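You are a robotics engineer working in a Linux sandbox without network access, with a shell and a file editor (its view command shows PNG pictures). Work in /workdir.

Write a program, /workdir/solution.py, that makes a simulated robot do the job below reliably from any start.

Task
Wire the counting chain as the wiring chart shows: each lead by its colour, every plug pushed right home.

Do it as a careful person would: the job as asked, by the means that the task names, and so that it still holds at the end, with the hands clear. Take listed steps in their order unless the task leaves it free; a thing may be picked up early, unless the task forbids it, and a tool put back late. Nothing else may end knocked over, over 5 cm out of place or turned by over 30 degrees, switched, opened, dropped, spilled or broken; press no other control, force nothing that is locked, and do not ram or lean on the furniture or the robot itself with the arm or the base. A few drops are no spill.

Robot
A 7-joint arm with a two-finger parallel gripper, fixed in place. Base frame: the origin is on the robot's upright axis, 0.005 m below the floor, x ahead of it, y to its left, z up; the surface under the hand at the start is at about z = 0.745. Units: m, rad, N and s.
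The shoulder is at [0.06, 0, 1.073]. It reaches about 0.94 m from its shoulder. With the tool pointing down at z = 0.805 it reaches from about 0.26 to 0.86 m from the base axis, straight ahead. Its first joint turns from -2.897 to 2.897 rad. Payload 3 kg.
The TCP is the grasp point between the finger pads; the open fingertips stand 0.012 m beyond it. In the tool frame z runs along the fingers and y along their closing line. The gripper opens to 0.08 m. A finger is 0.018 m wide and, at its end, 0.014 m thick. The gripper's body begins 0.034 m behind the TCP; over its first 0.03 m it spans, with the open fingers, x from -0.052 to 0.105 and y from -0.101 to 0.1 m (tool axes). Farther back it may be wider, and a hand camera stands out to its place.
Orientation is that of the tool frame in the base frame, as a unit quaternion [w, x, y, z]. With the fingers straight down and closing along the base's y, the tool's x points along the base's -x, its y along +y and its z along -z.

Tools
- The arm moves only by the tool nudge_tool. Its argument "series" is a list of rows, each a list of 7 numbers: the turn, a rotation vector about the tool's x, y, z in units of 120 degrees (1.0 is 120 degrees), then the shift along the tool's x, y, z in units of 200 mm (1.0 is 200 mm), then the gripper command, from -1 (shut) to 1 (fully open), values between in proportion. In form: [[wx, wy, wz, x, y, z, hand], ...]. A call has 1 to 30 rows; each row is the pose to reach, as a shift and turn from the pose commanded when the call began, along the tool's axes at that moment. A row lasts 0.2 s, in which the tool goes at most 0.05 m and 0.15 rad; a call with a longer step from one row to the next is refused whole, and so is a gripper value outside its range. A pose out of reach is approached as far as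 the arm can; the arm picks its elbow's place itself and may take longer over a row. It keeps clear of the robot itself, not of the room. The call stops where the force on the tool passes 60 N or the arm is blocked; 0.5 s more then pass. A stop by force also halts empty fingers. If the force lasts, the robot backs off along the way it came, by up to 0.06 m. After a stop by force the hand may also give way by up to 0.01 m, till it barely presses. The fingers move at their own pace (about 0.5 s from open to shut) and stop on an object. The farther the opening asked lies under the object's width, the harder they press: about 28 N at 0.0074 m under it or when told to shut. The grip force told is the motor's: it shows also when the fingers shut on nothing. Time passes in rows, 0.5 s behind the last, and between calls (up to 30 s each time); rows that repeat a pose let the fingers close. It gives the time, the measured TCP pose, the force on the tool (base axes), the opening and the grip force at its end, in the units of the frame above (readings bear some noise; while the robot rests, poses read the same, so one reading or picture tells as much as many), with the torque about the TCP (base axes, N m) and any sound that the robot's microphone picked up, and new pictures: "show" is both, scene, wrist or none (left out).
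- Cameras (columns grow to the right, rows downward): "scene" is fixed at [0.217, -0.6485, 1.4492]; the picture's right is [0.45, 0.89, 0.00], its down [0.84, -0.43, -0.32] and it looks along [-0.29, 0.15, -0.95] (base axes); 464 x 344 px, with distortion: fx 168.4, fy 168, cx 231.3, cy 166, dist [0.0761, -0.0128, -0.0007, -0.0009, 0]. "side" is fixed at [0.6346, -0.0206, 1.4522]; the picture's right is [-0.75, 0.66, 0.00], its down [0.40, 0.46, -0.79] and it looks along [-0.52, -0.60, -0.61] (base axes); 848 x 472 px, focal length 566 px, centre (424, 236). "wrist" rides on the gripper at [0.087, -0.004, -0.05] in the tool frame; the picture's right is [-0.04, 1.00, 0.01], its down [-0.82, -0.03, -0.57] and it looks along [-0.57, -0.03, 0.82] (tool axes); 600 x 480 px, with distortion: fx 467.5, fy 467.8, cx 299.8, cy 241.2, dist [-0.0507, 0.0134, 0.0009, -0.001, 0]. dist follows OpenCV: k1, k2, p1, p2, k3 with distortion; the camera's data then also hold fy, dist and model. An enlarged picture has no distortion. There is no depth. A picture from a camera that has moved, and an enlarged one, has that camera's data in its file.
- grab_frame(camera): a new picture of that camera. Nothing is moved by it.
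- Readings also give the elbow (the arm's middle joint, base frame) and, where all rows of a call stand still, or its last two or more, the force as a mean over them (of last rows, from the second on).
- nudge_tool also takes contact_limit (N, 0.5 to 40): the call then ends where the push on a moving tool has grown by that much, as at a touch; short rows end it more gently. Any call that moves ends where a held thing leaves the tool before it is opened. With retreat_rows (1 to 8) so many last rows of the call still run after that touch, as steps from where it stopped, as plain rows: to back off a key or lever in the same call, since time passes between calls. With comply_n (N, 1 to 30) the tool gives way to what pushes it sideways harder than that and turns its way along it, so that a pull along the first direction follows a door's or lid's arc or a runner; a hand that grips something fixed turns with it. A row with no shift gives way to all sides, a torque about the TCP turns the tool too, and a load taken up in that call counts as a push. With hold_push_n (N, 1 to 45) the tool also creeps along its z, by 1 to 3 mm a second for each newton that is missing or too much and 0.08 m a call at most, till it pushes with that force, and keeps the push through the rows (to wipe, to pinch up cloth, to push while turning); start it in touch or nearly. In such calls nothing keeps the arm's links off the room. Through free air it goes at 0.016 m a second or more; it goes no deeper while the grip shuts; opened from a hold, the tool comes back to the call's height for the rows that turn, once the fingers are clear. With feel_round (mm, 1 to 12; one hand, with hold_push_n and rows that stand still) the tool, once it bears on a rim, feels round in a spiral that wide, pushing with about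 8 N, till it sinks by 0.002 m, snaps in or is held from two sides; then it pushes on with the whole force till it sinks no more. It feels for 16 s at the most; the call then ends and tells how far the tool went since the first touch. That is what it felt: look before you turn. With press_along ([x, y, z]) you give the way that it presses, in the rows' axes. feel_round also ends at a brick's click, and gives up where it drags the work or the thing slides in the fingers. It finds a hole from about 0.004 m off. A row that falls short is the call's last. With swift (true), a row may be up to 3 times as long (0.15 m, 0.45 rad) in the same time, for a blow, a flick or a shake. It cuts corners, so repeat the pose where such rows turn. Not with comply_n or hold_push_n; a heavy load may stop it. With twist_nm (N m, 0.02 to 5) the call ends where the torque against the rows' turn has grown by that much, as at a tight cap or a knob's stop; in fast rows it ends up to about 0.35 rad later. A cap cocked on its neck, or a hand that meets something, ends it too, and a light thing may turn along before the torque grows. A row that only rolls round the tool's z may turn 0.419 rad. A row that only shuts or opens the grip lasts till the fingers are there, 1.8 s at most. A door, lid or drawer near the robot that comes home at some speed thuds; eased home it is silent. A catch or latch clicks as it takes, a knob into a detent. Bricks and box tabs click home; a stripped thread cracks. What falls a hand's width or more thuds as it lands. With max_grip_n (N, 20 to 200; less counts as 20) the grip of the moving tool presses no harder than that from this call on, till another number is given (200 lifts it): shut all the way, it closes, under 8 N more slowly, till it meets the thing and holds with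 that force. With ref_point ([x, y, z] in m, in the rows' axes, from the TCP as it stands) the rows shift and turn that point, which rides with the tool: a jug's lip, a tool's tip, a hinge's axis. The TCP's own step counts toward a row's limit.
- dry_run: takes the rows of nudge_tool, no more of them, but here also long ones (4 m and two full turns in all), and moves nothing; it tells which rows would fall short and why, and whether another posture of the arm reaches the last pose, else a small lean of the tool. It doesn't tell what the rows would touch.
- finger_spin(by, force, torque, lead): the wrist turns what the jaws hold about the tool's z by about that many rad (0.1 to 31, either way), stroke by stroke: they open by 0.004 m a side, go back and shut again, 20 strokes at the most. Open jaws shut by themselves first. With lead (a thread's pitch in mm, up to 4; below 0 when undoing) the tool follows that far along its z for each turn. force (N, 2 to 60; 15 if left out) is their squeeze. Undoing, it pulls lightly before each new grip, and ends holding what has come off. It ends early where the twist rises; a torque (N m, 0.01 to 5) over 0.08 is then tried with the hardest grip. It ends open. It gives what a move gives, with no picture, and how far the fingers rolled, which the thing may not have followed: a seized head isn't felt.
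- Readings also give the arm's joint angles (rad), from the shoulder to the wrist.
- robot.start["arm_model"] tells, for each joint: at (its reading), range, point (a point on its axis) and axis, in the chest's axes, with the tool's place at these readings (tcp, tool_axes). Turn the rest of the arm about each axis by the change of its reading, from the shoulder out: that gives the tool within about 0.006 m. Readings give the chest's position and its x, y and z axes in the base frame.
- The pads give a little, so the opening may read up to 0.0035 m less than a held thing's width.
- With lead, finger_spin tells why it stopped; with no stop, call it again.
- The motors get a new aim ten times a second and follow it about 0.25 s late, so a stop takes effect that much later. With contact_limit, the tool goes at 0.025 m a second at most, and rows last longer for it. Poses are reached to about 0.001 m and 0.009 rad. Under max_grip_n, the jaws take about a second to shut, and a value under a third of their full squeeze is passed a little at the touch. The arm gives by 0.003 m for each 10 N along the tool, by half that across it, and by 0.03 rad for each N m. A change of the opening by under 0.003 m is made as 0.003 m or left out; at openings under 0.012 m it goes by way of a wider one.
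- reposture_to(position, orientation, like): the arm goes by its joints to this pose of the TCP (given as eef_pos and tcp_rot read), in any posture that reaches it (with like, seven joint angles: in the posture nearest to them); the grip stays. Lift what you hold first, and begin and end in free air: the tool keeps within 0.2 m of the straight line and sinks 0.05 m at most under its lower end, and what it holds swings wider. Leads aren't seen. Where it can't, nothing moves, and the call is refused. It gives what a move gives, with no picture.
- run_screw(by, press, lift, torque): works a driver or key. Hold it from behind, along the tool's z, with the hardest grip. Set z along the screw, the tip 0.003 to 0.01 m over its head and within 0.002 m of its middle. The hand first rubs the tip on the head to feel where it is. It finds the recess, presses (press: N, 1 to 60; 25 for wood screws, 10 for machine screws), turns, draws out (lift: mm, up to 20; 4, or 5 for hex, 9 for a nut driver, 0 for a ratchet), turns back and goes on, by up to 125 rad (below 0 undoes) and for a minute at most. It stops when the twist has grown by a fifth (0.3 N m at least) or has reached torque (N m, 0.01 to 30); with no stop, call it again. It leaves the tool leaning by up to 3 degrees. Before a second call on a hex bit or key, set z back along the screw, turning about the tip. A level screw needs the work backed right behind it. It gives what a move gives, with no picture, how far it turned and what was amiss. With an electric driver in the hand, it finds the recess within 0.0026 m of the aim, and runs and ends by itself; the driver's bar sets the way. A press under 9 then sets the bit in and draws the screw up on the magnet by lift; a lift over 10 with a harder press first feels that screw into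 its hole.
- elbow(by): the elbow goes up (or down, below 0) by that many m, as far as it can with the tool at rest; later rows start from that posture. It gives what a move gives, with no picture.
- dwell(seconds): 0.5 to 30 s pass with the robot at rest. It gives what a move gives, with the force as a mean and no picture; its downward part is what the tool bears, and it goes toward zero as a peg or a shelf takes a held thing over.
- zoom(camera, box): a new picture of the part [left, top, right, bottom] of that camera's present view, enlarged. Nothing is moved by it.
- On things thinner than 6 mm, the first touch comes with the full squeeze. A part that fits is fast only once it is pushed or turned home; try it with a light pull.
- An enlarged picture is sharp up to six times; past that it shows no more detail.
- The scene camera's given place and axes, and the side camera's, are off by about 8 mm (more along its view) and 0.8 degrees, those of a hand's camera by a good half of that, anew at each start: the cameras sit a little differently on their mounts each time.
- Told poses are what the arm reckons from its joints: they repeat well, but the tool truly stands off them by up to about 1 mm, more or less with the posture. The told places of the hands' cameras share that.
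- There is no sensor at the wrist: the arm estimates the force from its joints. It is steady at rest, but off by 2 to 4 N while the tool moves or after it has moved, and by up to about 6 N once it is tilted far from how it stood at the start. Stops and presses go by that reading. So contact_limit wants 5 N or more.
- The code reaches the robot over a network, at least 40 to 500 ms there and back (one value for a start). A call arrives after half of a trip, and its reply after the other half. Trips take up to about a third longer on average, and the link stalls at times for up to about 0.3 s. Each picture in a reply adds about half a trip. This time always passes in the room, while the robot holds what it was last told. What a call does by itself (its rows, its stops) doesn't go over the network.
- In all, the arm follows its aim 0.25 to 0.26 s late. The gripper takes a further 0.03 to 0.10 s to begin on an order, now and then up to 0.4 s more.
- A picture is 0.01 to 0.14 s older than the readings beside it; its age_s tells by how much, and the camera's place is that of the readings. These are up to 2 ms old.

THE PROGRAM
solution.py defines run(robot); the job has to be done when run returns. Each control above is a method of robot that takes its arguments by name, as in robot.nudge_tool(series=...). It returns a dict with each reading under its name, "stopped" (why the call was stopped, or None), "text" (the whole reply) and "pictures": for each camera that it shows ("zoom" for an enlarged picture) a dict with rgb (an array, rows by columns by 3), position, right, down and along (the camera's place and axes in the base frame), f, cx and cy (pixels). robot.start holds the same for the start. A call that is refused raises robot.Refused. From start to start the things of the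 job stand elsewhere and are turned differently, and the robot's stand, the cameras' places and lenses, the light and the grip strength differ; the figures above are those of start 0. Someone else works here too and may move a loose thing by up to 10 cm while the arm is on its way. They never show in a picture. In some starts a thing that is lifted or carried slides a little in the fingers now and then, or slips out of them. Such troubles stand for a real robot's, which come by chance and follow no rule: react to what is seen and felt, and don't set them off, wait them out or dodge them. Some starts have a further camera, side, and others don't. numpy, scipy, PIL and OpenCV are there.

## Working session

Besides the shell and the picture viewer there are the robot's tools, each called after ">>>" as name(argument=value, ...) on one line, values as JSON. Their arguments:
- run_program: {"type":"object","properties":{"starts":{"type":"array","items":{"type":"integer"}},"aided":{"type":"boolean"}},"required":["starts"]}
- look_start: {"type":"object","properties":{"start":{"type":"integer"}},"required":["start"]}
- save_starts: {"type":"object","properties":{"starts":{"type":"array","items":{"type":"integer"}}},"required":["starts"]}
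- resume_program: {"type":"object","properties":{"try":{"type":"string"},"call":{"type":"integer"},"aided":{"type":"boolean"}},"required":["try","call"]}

Start 0 reads:
clock: 0.0
eef_pos: [-0.0606, -0.5337, 1.1318]
tcp_rot: [0.0, 0.0, 1.0, 0.0]
force: [0.0, 0.0, 0.0]
torque: [0.0, 0.0, 0.0]
grip_width: 0.08
finger_force: 0.2
joint angles: [-1.791, -0.038, -0.002, 1.957, 0.0, 1.223, -1.794]
elbow: [0.0451, -0.0681, 1.3919]
chest position: [0.0001, 0.0, 1.0729]
chest axes: [[1.0, 0.0, 0.0], [0.0, 1.0, 0.0], [0.0, 0.0, 1.0]]
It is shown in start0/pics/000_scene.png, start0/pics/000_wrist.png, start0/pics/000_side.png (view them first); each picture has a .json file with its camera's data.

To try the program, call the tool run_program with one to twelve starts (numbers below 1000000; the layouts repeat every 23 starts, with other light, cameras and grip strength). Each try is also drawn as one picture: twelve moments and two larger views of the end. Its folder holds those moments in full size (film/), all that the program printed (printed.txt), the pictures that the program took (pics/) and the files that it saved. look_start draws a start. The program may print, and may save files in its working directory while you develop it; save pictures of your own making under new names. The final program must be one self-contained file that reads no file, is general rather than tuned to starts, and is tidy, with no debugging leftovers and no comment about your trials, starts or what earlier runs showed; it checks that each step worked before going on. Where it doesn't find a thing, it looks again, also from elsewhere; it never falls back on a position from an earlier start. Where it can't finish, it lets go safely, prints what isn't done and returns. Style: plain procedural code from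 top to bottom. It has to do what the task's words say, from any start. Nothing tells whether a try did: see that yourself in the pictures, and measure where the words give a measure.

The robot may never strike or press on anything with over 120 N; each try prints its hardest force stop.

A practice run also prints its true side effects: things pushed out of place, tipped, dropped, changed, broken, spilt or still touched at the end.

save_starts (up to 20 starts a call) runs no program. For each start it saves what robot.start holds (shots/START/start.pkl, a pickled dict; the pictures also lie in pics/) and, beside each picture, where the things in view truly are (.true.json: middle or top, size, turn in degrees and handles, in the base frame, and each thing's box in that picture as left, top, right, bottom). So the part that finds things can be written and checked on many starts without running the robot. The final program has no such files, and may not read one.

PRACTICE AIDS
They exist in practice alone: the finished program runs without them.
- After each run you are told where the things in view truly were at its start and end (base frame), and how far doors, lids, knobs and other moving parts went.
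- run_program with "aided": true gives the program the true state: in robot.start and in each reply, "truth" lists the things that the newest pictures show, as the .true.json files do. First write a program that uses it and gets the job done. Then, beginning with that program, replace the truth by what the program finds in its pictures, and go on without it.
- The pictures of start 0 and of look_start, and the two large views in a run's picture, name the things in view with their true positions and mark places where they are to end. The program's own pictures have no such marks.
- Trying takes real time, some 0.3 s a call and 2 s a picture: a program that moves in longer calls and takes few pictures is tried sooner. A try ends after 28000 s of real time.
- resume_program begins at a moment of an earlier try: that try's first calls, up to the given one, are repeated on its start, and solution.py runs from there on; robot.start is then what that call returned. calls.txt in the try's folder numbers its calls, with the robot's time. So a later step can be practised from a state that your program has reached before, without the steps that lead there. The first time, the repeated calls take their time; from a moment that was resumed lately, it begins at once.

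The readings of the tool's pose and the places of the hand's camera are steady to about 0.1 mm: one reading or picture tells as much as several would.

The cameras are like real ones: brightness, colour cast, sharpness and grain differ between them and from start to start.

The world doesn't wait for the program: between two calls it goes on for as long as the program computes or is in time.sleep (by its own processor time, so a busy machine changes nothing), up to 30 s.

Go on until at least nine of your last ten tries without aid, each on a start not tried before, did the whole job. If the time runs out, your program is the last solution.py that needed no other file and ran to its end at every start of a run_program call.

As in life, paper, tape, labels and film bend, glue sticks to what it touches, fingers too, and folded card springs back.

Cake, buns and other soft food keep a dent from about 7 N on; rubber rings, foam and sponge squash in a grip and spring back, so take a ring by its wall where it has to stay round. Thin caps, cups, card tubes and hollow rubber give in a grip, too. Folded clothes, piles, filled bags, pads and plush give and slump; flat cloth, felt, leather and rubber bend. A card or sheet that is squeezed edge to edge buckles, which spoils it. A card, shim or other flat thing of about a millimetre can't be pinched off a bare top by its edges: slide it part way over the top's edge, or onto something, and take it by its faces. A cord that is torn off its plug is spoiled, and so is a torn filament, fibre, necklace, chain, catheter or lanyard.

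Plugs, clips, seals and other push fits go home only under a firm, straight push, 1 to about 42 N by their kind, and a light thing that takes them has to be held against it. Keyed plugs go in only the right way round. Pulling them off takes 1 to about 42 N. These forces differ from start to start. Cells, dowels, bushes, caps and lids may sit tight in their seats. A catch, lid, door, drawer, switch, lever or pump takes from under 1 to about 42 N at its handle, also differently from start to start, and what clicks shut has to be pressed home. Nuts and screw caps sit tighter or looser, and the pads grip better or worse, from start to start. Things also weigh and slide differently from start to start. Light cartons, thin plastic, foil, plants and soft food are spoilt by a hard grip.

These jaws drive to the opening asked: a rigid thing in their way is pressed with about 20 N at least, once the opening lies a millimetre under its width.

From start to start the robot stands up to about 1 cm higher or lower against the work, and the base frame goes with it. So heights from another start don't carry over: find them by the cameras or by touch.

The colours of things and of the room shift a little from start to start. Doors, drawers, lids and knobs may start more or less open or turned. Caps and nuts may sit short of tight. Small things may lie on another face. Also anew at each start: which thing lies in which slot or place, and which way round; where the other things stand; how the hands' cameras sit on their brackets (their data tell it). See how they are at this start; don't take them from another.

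```bash
cd /workdir; ls -laR . | head -50; cat start0/pics/*.json; nproc; free -g; python3 -V
```

```text
.:
total 16
drwxr-xr-x  4 agent agent 4096 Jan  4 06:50 .
drwxr-xr-x 22 root  root  4096 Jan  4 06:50 ..
drwxr-xr-x  2 agent agent 4096 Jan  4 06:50 pics
drwxr-xr-x  3 agent agent 4096 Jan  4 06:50 start0

./pics:
total 8
drwxr-xr-x 2 agent agent 4096 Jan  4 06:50 .
drwxr-xr-x 4 agent agent 4096 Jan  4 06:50 ..

./start0:
total 12
drwxr-xr-x 3 agent agent 4096 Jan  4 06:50 .
drwxr-xr-x 4 agent agent 4096 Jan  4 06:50 ..
drwxr-xr-x 2 agent agent 4096 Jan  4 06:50 pics

./start0/pics:
total 1224
drwxr-xr-x 2 agent agent   4096 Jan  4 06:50 .
drwxr-xr-x 3 agent agent   4096 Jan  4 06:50 ..
-rw-r--r-- 1 agent agent    275 Jan  1  1970 000_scene.json
-rw-r--r-- 1 agent agent 252283 Jan  1  1970 000_scene.png
-rw-r--r-- 1 agent agent    198 Jan  1  1970 000_side.json
-rw-r--r-- 1 agent agent 618582 Jan  1  1970 000_side.png
-rw-r--r-- 1 agent agent    278 Jan  1  1970 000_wrist.json
-rw-r--r-- 1 agent agent 352563 Jan  1  1970 000_wrist.png
{"position": [0.217, -0.6485, 1.4492], "right": [0.4542, 0.8909, 0.0], "down": [0.8439, -0.4302, -0.3206], "along": [-0.2856, 0.1456, -0.9472], "f": 168.4, "cx": 231.3, "cy": 166.0, "fy": 168.0, "dist": [0.0761, -0.0128, -0.0007, -0.0009, 0], "model": "radial", "age_s": 0.1}{"position": [0.6346, -0.0206, 1.4522], "right": [-0.7523, 0.6589, 0.0], "down": [0.4006, 0.4574, -0.7939], "along": [-0.5231, -0.5972, -0.608], "f": 566.2, "cx": 424.0, "cy": 236.0, "age_s": 0.075}{"position": [-0.1479, -0.5392, 1.1813], "right": [0.038, 0.9993, -0.0062], "down": [0.8207, -0.0277, 0.5707], "along": [0.5701, -0.0268, -0.8211], "f": 467.5, "cx": 299.8, "cy": 241.2, "fy": 467.8, "dist": [-0.0507, 0.0134, 0.0009, -0.001, 0], "model": "radial", "age_s":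 0.02}2
               total        used        free      shared  buff/cache   available
Mem:               3           0           3           0           0           3
Swap:              0           0           0
Python 3.13.15
```

View /workdir/start0/pics/000_scene.png

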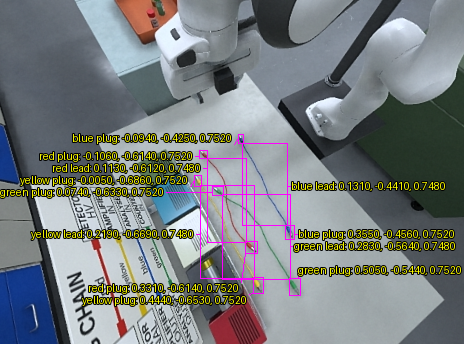

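View /workdir/start0/pics/000_wrist.png

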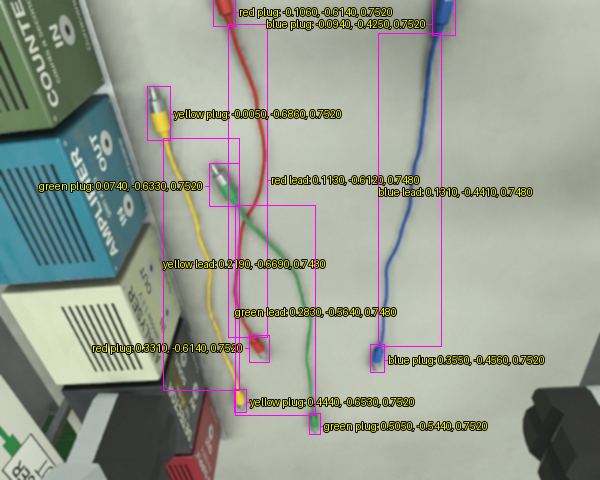

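View /workdir/start0/pics/000_side.png

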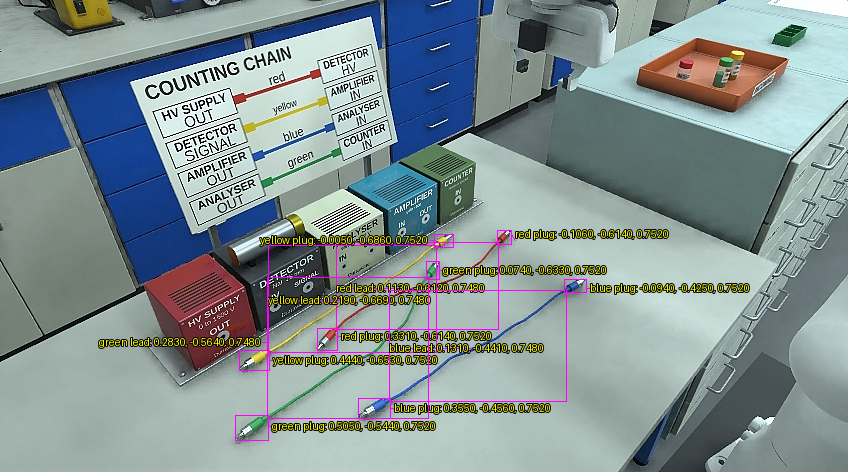

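>>> save_starts(starts=[0,1,2,3,4,5,6,7,8,9,10,11])

```text
shots/0: start.pkl, pics/000_scene.true.json, pics/000_wrist.true.json, pics/000_side.true.json
shots/1: start.pkl, pics/000_scene.true.json, pics/000_wrist.true.json, pics/000_side.true.json
shots/2: start.pkl, pics/000_scene.true.json, pics/000_wrist.true.json, pics/000_side.true.json
shots/3: start.pkl, pics/000_scene.true.json, pics/000_wrist.true.json, pics/000_side.true.json
shots/4: start.pkl, pics/000_scene.true.json, pics/000_wrist.true.json, pics/000_side.true.json
shots/5: start.pkl, pics/000_scene.true.json, pics/000_wrist.true.json, pics/000_side.true.json
shots/6: start.pkl, pics/000_scene.true.json, pics/000_wrist.true.json, pics/000_side.true.json
shots/7: start.pkl, pics/000_scene.true.json, pics/000_wrist.true.json, pics/000_side.true.json
shots/8: start.pkl, pics/000_scene.true.json, pics/000_wrist.true.json, pics/000_side.true.json
shots/9: start.pkl, pics/000_scene.true.json, pics/000_wrist.true.json, pics/000_side.true.json
shots/10: start.pkl, pics/000_scene.true.json, pics/000_wrist.true.json, pics/000_side.true.json
shots/11: start.pkl, pics/000_scene.true.json, pics/000_wrist.true.json, pics/000_side.true.json
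```

```bash
cd /workdir; ls -R shots | head -40; cat shots/0/pics/*.true.json; pip list 2>/dev/null
```

```text
shots:
0
1
10
11
2
3
4
5
6
7
8
9

shots/0:
pics
start.pkl

shots/0/pics:
000_scene.json
000_scene.png
000_scene.true.json
000_side.json
000_side.png
000_side.true.json
000_wrist.json
000_wrist.png
000_wrist.true.json

shots/1:
pics
start.pkl

shots/1/pics:
000_scene.json
000_scene.png
000_scene.true.json
000_side.json
000_side.png
000_side.true.json
{"time_s": 0.0, "things": [{"name": "red lead", "centre": [0.113, -0.612, 0.748], "corners": [[0.305, -0.624, 0.752], [-0.079, -0.608, 0.752], [-0.079, -0.608, 0.752], [0.305, -0.624, 0.752]], "top_z": 0.752, "box": [207, 158, 246, 242]}, {"name": "red plug", "centre": [0.331, -0.614, 0.752], "size": [0.014, 0.014, 0.042], "yaw": 136.0, "tilt": 90, "foot_top_z": [0.745, 0.759], "box": [245, 241, 257, 253]}, {"name": "red plug", "centre": [-0.106, -0.614, 0.752], "size": [0.014, 0.014, 0.042], "yaw": 100.0, "tilt": 90, "foot_top_z": [0.745, 0.759], "box": [199, 150, 207, 158]}, {"name": "yellow lead", "centre": [0.219, -0.669, 0.748], "corners": [[0.416, -0.655, 0.752], [0.416, -0.655, 0.752], [0.023, -0.684, 0.752], [0.023, -0.684, 0.752]], "top_z": 0.752, "box": [200, 185, 254, 278]}, {"name": "yellow plug", "centre": [0.444, -0.653, 0.752], "size": [0.014, 0.014, 0.042], "yaw": -94.0, "tilt": 90, "foot_top_z": [0.745, 0.759], "box": [253, 277, 263, 293]}, {"name": "yellow plug", "centre": [-0.005, -0.686, 0.752], "size": [0.014, 0.014, 0.042], "yaw": -115.0, "tilt": 90, "foot_top_z": [0.745, 0.759], "box": [194, 175, 201, 186]}, {"name": "blue lead", "centre": [0.131, -0.441, 0.748], "corners": [[0.327, -0.454, 0.752], [-0.066, -0.428, 0.752], [-0.066, -0.428, 0.752], [0.327, -0.454, 0.752]], "top_z": 0.752, "box":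 [242, 143, 287, 225]}, {"name": "blue plug", "centre": [0.355, -0.456, 0.752], "size": [0.014, 0.014, 0.042], "yaw": 71.0, "tilt": 90, "foot_top_z": [0.745, 0.759], "box": [285, 225, 294, 239]}, {"name": "blue plug", "centre": [-0.094, -0.425, 0.752], "size": [0.014, 0.014, 0.042], "yaw": -99.0, "tilt": 90, "foot_top_z": [0.745, 0.759], "box": [238, 134, 243, 143]}, {"name": "green lead", "centre": [0.283, -0.564, 0.748], "corners": [[0.478, -0.546, 0.752], [0.478, -0.546, 0.752], [0.099, -0.622, 0.752], [0.099, -0.622, 0.752]], "top_z": 0.752, "box": [222, 194, 290, 279]}, {"name": "green plug", "centre": [0.505, -0.544, 0.752], "size": [0.014, 0.014, 0.042], "yaw": -125.0, "tilt": 90, "foot_top_z": [0.745, 0.759], "box": [289, 278, 300, 295]}, {"name": "green plug", "centre": [0.074, -0.633, 0.752], "size": [0.014, 0.014, 0.042], "yaw": -157.0, "tilt": 89, "foot_top_z": [0.745, 0.76], "box": [212, 186, 223, 195]}]}{"time_s": 0.0, "things": [{"name": "red lead", "centre": [0.113, -0.612, 0.748], "corners": [[0.305, -0.624, 0.752], [-0.079, -0.608, 0.752], [-0.079, -0.608, 0.752], [0.305, -0.624, 0.752]], "top_z": 0.752, "box": [336, 242, 498, 329]}, {"name": "red plug", "centre": [0.331, -0.614, 0.752], "size": [0.014, 0.014, 0.042], "yaw": 136.0, "tilt": 90, "foot_top_z": [0.745, 0.759], "box": [317, 328, 337, 350]}, {"name": "red plug", "centre": [-0.106, -0.614, 0.752], "size": [0.014, 0.014, 0.042], "yaw": 100.0, "tilt": 90, "foot_top_z": [0.745, 0.759], "box": [497, 230, 511, 244]}, {"name": "yellow lead", "centre": [0.219, -0.669, 0.748], "corners": [[0.416, -0.655, 0.752], [0.416, -0.655, 0.752], [0.023, -0.684, 0.752], [0.023, -0.684, 0.752]], "top_z": 0.752, "box": [268, 245, 436, 352]}, {"name": "yellow plug", "centre": [0.444, -0.653, 0.752], "size": [0.014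, 0.014, 0.042], "yaw": -94.0, "tilt": 90, "foot_top_z": [0.745, 0.759], "box": [239, 350, 269, 370]}, {"name": "yellow plug", "centre": [-0.005, -0.686, 0.752], "size": [0.014, 0.014, 0.042], "yaw": -115.0, "tilt": 90, "foot_top_z": [0.745, 0.759], "box": [434, 234, 453, 247]}, {"name": "blue lead", "centre": [0.131, -0.441, 0.748], "corners": [[0.327, -0.454, 0.752], [-0.066, -0.428, 0.752], [-0.066, -0.428, 0.752], [0.327, -0.454, 0.752]], "top_z": 0.752, "box": [389, 290, 566, 401]}, {"name": "blue plug", "centre": [0.355, -0.456, 0.752], "size": [0.014, 0.014, 0.042], "yaw": 71.0, "tilt": 90, "foot_top_z": [0.745, 0.759], "box": [358, 398, 390, 418]}, {"name": "blue plug", "centre": [-0.094, -0.425, 0.752], "size": [0.014, 0.014, 0.042], "yaw": -99.0, "tilt": 90, "foot_top_z": [0.745, 0.759], "box": [564, 279, 586, 292]}, {"name": "green lead", "centre": [0.283, -0.564, 0.748], "corners": [[0.478, -0.546, 0.752], [0.478, -0.546, 0.752], [0.099, -0.622, 0.752], [0.099, -0.622, 0.752]], "top_z": 0.752, "box": [267, 277, 428, 418]}, {"name": "green plug", "centre": [0.505, -0.544, 0.752], "size": [0.014, 0.014, 0.042], "yaw": -125.0, "tilt": 90, "foot_top_z": [0.745, 0.759], "box": [235, 415, 268, 440]}, {"name": "green plug", "centre": [0.074, -0.633, 0.752], "size": [0.014, 0.014, 0.042], "yaw": -157.0, "tilt": 89, "foot_top_z": [0.745, 0.76], "box": [426, 261, 439, 279]}]}{"time_s": 0.0, "things": [{"name": "red lead", "centre": [0.113, -0.612, 0.748], "corners": [[0.305, -0.624, 0.752], [-0.079, -0.608, 0.752], [-0.079, -0.608, 0.752], [0.305, -0.624, 0.752]], "top_z": 0.752, "box": [228, 24, 267, 337]}, {"name": "red plug", "centre": [0.331, -0.614, 0.752], "size": [0.014, 0.014, 0.042], "yaw": 136.0, "tilt": 90, "foot_top_z": [0.745, 0.759], "box": [249, 335, 269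, 362]}, {"name": "red plug", "centre": [-0.106, -0.614, 0.752], "size": [0.014, 0.014, 0.042], "yaw": 100.0, "tilt": 90, "foot_top_z": [0.745, 0.759], "box": [213, -5, 235, 26]}, {"name": "yellow lead", "centre": [0.219, -0.669, 0.748], "corners": [[0.416, -0.655, 0.752], [0.416, -0.655, 0.752], [0.023, -0.684, 0.752], [0.023, -0.684, 0.752]], "top_z": 0.752, "box": [163, 138, 239, 390]}, {"name": "yellow plug", "centre": [0.444, -0.653, 0.752], "size": [0.014, 0.014, 0.042], "yaw": -94.0, "tilt": 90, "foot_top_z": [0.745, 0.759], "box": [234, 389, 246, 412]}, {"name": "yellow plug", "centre": [-0.005, -0.686, 0.752], "size": [0.014, 0.014, 0.042], "yaw": -115.0, "tilt": 90, "foot_top_z": [0.745, 0.759], "box": [147, 86, 170, 140]}, {"name": "blue lead", "centre": [0.131, -0.441, 0.748], "corners": [[0.327, -0.454, 0.752], [-0.066, -0.428, 0.752], [-0.066, -0.428, 0.752], [0.327, -0.454, 0.752]], "top_z": 0.752, "box": [378, 33, 441, 346]}, {"name": "blue plug", "centre": [0.355, -0.456, 0.752], "size": [0.014, 0.014, 0.042], "yaw": 71.0, "tilt": 90, "foot_top_z": [0.745, 0.759], "box": [370, 344, 384, 372]}, {"name": "blue plug", "centre": [-0.094, -0.425, 0.752], "size": [0.014, 0.014, 0.042], "yaw": -99.0, "tilt": 90, "foot_top_z": [0.745, 0.759], "box": [432, -4, 455, 35]}, {"name": "green lead", "centre": [0.283, -0.564, 0.748], "corners": [[0.478, -0.546, 0.752], [0.478, -0.546, 0.752], [0.099, -0.622, 0.752], [0.099, -0.622, 0.752]], "top_z": 0.752, "box": [235, 205, 315, 415]}, {"name": "green plug", "centre": [0.505, -0.544, 0.752], "size": [0.014, 0.014, 0.042], "yaw": -125.0, "tilt": 90, "foot_top_z": [0.745, 0.759], "box": [309, 413, 320, 434]}, {"name": "green plug", "centre": [0.074, -0.633, 0.752], "size": [0.014, 0.014, 0.042], "yaw": -157.0, "tilt": 89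, "foot_top_z": [0.745, 0.76], "box": [209, 163, 239, 206]}]}
```

>>> save_starts(starts=[12,13,14,15,16,17,18,19,20,21,22,23,24,25,46,47])

```text
shots/12: start.pkl, pics/000_scene.true.json, pics/000_wrist.true.json, pics/000_side.true.json
shots/13: start.pkl, pics/000_scene.true.json, pics/000_wrist.true.json, pics/000_side.true.json
shots/14: start.pkl, pics/000_scene.true.json, pics/000_wrist.true.json, pics/000_side.true.json
shots/15: start.pkl, pics/000_scene.true.json, pics/000_wrist.true.json, pics/000_side.true.json
shots/16: start.pkl, pics/000_scene.true.json, pics/000_wrist.true.json, pics/000_side.true.json
shots/17: start.pkl, pics/000_scene.true.json, pics/000_wrist.true.json, pics/000_side.true.json
shots/18: start.pkl, pics/000_scene.true.json, pics/000_wrist.true.json, pics/000_side.true.json
shots/19: start.pkl, pics/000_scene.true.json, pics/000_wrist.true.json, pics/000_side.true.json
shots/20: start.pkl, pics/000_scene.true.json, pics/000_wrist.true.json, pics/000_side.true.json
shots/21: start.pkl, pics/000_scene.true.json, pics/000_wrist.true.json, pics/000_side.true.json
shots/22: start.pkl, pics/000_scene.true.json, pics/000_wrist.true.json, pics/000_side.true.json
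shots/23: start.pkl, pics/000_scene.true.json, pics/000_wrist.true.json, pics/000_side.true.json
shots/24: start.pkl, pics/000_scene.true.json, pics/000_wrist.true.json, pics/000_side.true.json
shots/25: start.pkl, pics/000_scene.true.json, pics/000_wrist.true.json, pics/000_side.true.json
shots/46: start.pkl, pics/000_scene.true.json, pics/000_wrist.true.json, pics/000_side.true.json
shots/47: start.pkl, pics/000_scene.true.json, pics/000_wrist.true.json, pics/000_side.true.json
```

```bash
cd /workdir; python3 -c "
import pickle,numpy as np,cv2,scipy,PIL
print(cv2.__version__,scipy.__version__,np.__version__,PIL.__version__)
s=pickle.load(open('shots/0/start.pkl','rb'))
for k,v in s.items():
    if k!='pictures': print(k,':',v)
for k,v in s['pictures'].items(): print(k,{a:(b if a!='rgb' else b.shape) for a,b in v.items()})
import glob
for i in sorted(int(x.split('/')[1]) for x in glob.glob('shots/*')):
    s=pickle.load(open(f'shots/{i}/start.pkl','rb'))
    print(i,s['eef_pos'],s['tcp_rot'],list(s['pictures']),s.get('joint angles'))
"; fc-list | head; find / -name "*.ttf" 2>/dev/null | head
```

```text
4.12.0 1.16.1 2.3.5 12.3.0
stopped : None
text : clock: 0.0
eef_pos: [-0.0606, -0.5337, 1.1318]
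tcp_rot: [0.0, 0.0, 1.0, 0.0]
force: [0.0, 0.0, 0.0]
torque: [0.0, 0.0, 0.0]
grip_width: 0.08
finger_force: 0.2
joint angles: [-1.791, -0.038, -0.002, 1.957, 0.0, 1.223, -1.794]
elbow: [0.0451, -0.0681, 1.3919]
chest position: [0.0001, 0.0, 1.0729]
chest axes: [[1.0, 0.0, 0.0], [0.0, 1.0, 0.0], [0.0, 0.0, 1.0]]
clock : 0.0
eef_pos : [-0.0606, -0.5337, 1.1318]
tcp_rot : [0.0, 0.0, 1.0, 0.0]
force : [0.0, 0.0, 0.0]
torque : [0.0, 0.0, 0.0]
grip_width : 0.08
finger_force : 0.2
joint angles : [-1.791, -0.038, -0.002, 1.957, 0.0, 1.223, -1.794]
elbow : [0.0451, -0.0681, 1.3919]
chest position : [0.0001, 0.0, 1.0729]
chest axes : [[1.0, 0.0, 0.0], [0.0, 1.0, 0.0], [0.0, 0.0, 1.0]]
arm_model : {'at': [-1.79018, -0.03892, -0.00244, 1.95704, -0.0007, 1.22365, -1.79333], 'range': [[-2.86234, 2.86234], [-1.72788, 1.72788], [-2.86234, 2.86234], [0.10472, 3.03687], [-2.86234, 2.86234], [-0.57596, 3.12414], [-3.64774, 2.07694]], 'point': [[0.06, 0.0, 0.0], [0.06, 0.0, 0.0], [0.0627, 0.012, 0.3158], [0.0445, -0.0684, 0.319], [-0.0411, -0.448, 0.2658], [-0.0411, -0.448, 0.2658], [-0.0606, -0.5338, 0.1588]], 'axis': [[0.0, 0.0, 1.0], [0.976, -0.2177, 0.0], [0.0085, 0.038, 0.9992], [0.9755, -0.2202, 0.0001], [-0.207, -0.9172, -0.3404], [0.9755, -0.22, -0.0005], [-0.0005, 0.0002, -1.0]], 'slides': [False, False, False, False, False, False, False], 'tcp': [-0.0606, -0.5338, 0.0588], 'tool_axes': [[-1.0, -0.0008, 0.0005], [-0.0008, 1.0, 0.0002], [-0.0005, 0.0002, -1.0]]}
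scene {'position': array([ 0.217 , -0.6485,  1.4492]), 'right': array([0.4542, 0.8909, 0.    ]), 'down': array([ 0.8439, -0.4302, -0.3206]), 'along': array([-0.2856,  0.1456, -0.9472]), 'f': 168.4, 'cx': 231.3, 'cy': 166.0, 'fy': 168.0, 'dist': array([ 0.0761, -0.0128, -0.0007, -0.0009,  0.    ]), 'model': 'radial', 'age_s': 0.1, 'rgb': (344, 464, 3)}
wrist {'position': array([-0.1479, -0.5392,  1.1813]), 'right': array([ 0.038 ,  0.9993, -0.0062]), 'down': array([ 0.8207, -0.0277,  0.5707]), 'along': array([ 0.5701, -0.0268, -0.8211]), 'f': 467.5, 'cx': 299.8, 'cy': 241.2, 'fy': 467.8, 'dist': array([-0.0507,  0.0134,  0.0009, -0.001 ,  0.    ]), 'model': 'radial', 'age_s': 0.02, 'rgb': (480, 600, 3)}
side {'position': array([ 0.6346, -0.0206,  1.4522]), 'right': array([-0.7523,  0.6589,  0.    ]), 'down': array([ 0.4006,  0.4574, -0.7939]), 'along': array([-0.5231, -0.5972, -0.608 ]), 'f': 566.2, 'cx': 424.0, 'cy': 236.0, 'age_s': 0.075, 'rgb': (472, 848, 3)}
0 [-0.0606, -0.5337, 1.1318] [0.0, 0.0, 1.0, 0.0] ['scene', 'wrist', 'side'] [-1.791, -0.038, -0.002, 1.957, 0.0, 1.223, -1.794]
1 [0.3538, -0.3321, 1.1146] [0.0, 0.0, 1.0, 0.0] ['scene', 'wrist', 'side'] [0.056, -0.511, -0.787, 2.311, -0.377, 1.23, -0.534]
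2 [0.1977, -0.3307, 1.0757] [0.0, -0.002, 1.0, -0.001] ['scene', 'wrist', 'side'] [-1.119, -0.602, -0.052, 2.634, -0.035, 1.107, -1.15]
3 [0.3454, -0.1497, 1.0773] [0.0, 0.0, 1.0, 0.0] ['scene', 'wrist', 'side'] [-0.22, -0.756, -0.239, 2.714, -0.176, 1.173, -0.326]
4 [0.355, 0.4106, 1.0957] [0.0, 0.0, 1.0, 0.0] ['scene', 'wrist', 'side'] [0.929, -0.145, 0.019, 2.171, 0.003, 1.115, 0.946]
5 [0.3883, -0.187, 1.0521] [0.001, 0.0, 1.0, -0.001] ['scene', 'wrist', 'side'] [-0.354, -0.511, -0.157, 2.625, -0.091, 1.023, -0.443]
6 [0.5141, 0.2117, 1.1187] [0.0, 0.0, 1.0, 0.0] ['scene', 'wrist', 'side'] [0.426, -0.173, 0.009, 2.14, 0.002, 1.173, 0.435]
7 [0.3507, 0.4219, 1.1449] [-0.001, 0.0, 1.0, -0.001] ['scene', 'wrist', 'side'] [0.962, -0.148, 0.005, 2.047, 0.0, 1.244, 0.965]
8 [0.0021, -0.4332, 1.1287] [0.0, 0.0, 1.0, 0.0] ['scene', 'wrist', 'side'] [-1.672, -0.375, -0.028, 2.314, -0.012, 1.203, -1.695]
9 [0.4944, -0.0702, 1.1404] [-0.001, 0.001, 1.0, 0.0] ['scene', 'wrist', 'side'] [-0.126, -0.37, -0.03, 2.279, -0.012, 1.232, -0.148]
10 [0.4345, 0.2371, 1.0509] [0.0, -0.002, 1.0, 0.0] ['scene', 'wrist', 'side'] [0.555, -0.29, 0.009, 2.44, 0.003, 0.991, 0.559]
11 [0.3995, 0.2326, 1.1038] [0.0, 0.0, 1.0, 0.0] ['scene', 'wrist', 'side'] [0.592, -0.442, 0.009, 2.436, 0.003, 1.145, 0.597]
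12 [0.4754, 0.0973, 1.0328] [0.0, 0.0, 1.0, 0.0] ['scene', 'wrist', 'side'] [0.213, -0.318, 0.017, 2.517, 0.007, 0.942, 0.225]
13 [0.4099, 0.287, 1.1084] [0.001, 0.0, 1.0, 0.0] ['scene', 'wrist', 'side'] [0.668, -0.314, 0.017, 2.313, 0.005, 1.143, 0.681]
14 [0.394, -0.1731, 1.138] [0.0, 0.0, 1.0, 0.0] ['scene', 'wrist', 'side'] [-0.445, -0.576, -0.028, 2.456, -0.016, 1.262, -0.463]
15 [0.3998, 0.0941, 1.1218] [0.0, 0.0, 1.0, 0.0] ['scene', 'wrist', 'side'] [0.237, -0.651, 0.028, 2.55, 0.017, 1.243, 0.255]
16 [0.1435, -0.3656, 1.0848] [0.001, 0.002, 1.0, -0.001] ['scene', 'wrist', 'side'] [-1.328, -0.55, -0.017, 2.574, -0.009, 1.115, -1.337]
17 [0.3335, -0.3521, 1.095] [0.0, 0.0, 1.0, 0.0] ['scene', 'wrist', 'side'] [0.017, -0.497, -0.829, 2.34, -0.389, 1.182, -0.593]
18 [0.2829, -0.3382, 1.1359] [0.0, -0.002, 1.0, 0.0] ['scene', 'wrist', 'side'] [-0.433, -0.546, -0.469, 2.381, -0.25, 1.267, -0.77]
19 [-0.111, -0.5323, 1.0943] [0.0, 0.0, 1.0, 0.0] ['scene', 'wrist', 'side'] [-1.848, 0.017, -0.033, 1.988, 0.0, 1.136, -1.883]
20 [0.5282, -0.0891, 1.0673] [0.001, -0.001, 1.0, -0.001] ['scene', 'wrist', 'side'] [0.035, -0.211, -0.213, 2.313, -0.052, 1.035, -0.15]
21 [0.4339, 0.2784, 1.0777] [0.0, 0.0, 1.0, 0.0] ['scene', 'wrist', 'side'] [0.613, -0.248, 0.026, 2.327, 0.007, 1.063, 0.635]
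22 [0.4552, 0.0524, 1.0754] [0.001, 0.001, 1.0, 0.001] ['scene', 'wrist', 'side'] [0.131, -0.461, 0.002, 2.529, 0.002, 1.072, 0.131]
23 [0.2515, -0.4102, 1.0735] [0.0, 0.0, 1.0, 0.001] ['scene', 'wrist', 'side'] [-1.101, -0.284, -0.031, 2.374, -0.01, 1.052, -1.126]
24 [0.3859, 0.001, 1.0912] [0.0, 0.001, 1.0, 0.0] ['scene', 'wrist', 'side'] [0.113, -0.733, -0.098, 2.679, -0.07, 1.196, 0.068]
25 [0.3015, -0.3801, 1.1235] [0.0, 0.0, 1.0, 0.0] ['scene', 'wrist', 'side'] [-0.038, -0.518, -0.834, 2.271, -0.394, 1.262, -0.677]
46 [-0.0143, -0.439, 1.1394] [0.0, 0.0, 1.0, 0.0] ['scene', 'wrist', 'side'] [-1.705, -0.354, -0.03, 2.269, -0.01, 1.227, -1.73]
47 [0.3635, -0.1524, 1.12] [-0.002, -0.001, 1.0, -0.001] ['scene', 'wrist', 'side'] [-0.361, -0.696, -0.087, 2.581, -0.061, 1.257, -0.41]
```

```bash
cd /workdir; mkdir -p v; cat > mont.py <<'E'
import cv2,numpy as np,sys
def mont(ims,cols,w=None,labels=None):
    out=[]
    for i,im in enumerate(ims):
        if isinstance(im,str): im=cv2.imread(im)
        if w: im=cv2.resize(im,(w,int(im.shape[0]*w/im.shape[1])),interpolation=cv2.INTER_AREA if w<im.shape[1] else cv2.INTER_CUBIC)
        im=im.copy()
        if labels: 
            cv2.putText(im,str(labels[i]),(4,16),0,0.55,(0,0,0),3);cv2.putText(im,str(labels[i]),(4,16),0,0.55,(0,255,255),1)
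        out.append(im)
    H=max(i.shape[0] for i in out);W=max(i.shape[1] for i in out)
    rows=(len(out)+cols-1)//cols
    M=np.zeros((rows*H,cols*W,3),np.uint8)
    for k,im in enumerate(out):
        M[k//cols*H:k//cols*H+im.shape[0],k%cols*W:k%cols*W+im.shape[1]]=im
    return M
if __name__=='__main__':
    o,cols,w=sys.argv[1],int(sys.argv[2]),int(sys.argv[3])
    fs=sys.argv[4:]
    cv2.imwrite(o,mont(fs,cols,w or None,['/'.join(f.split('/')[-3::2]) for f in fs]))
E
python3 mont.py v/a.jpg 3 640 $(for i in 1 2 3 4 5 6 7 8 9 10 11 12; do echo shots/$i/pics/000_side.png; done)
python3 mont.py v/b.jpg 3 640 $(for i in 13 14 15 16 17 18 19 20 21 22 23 46; do echo shots/$i/pics/000_side.png; done)
python3 mont.py v/c.jpg 4 464 $(for i in 0 1 2 3 4 5 6 7 8 9 10 11; do echo shots/$i/pics/000_scene.png; done)
```

```text
(no output)
```

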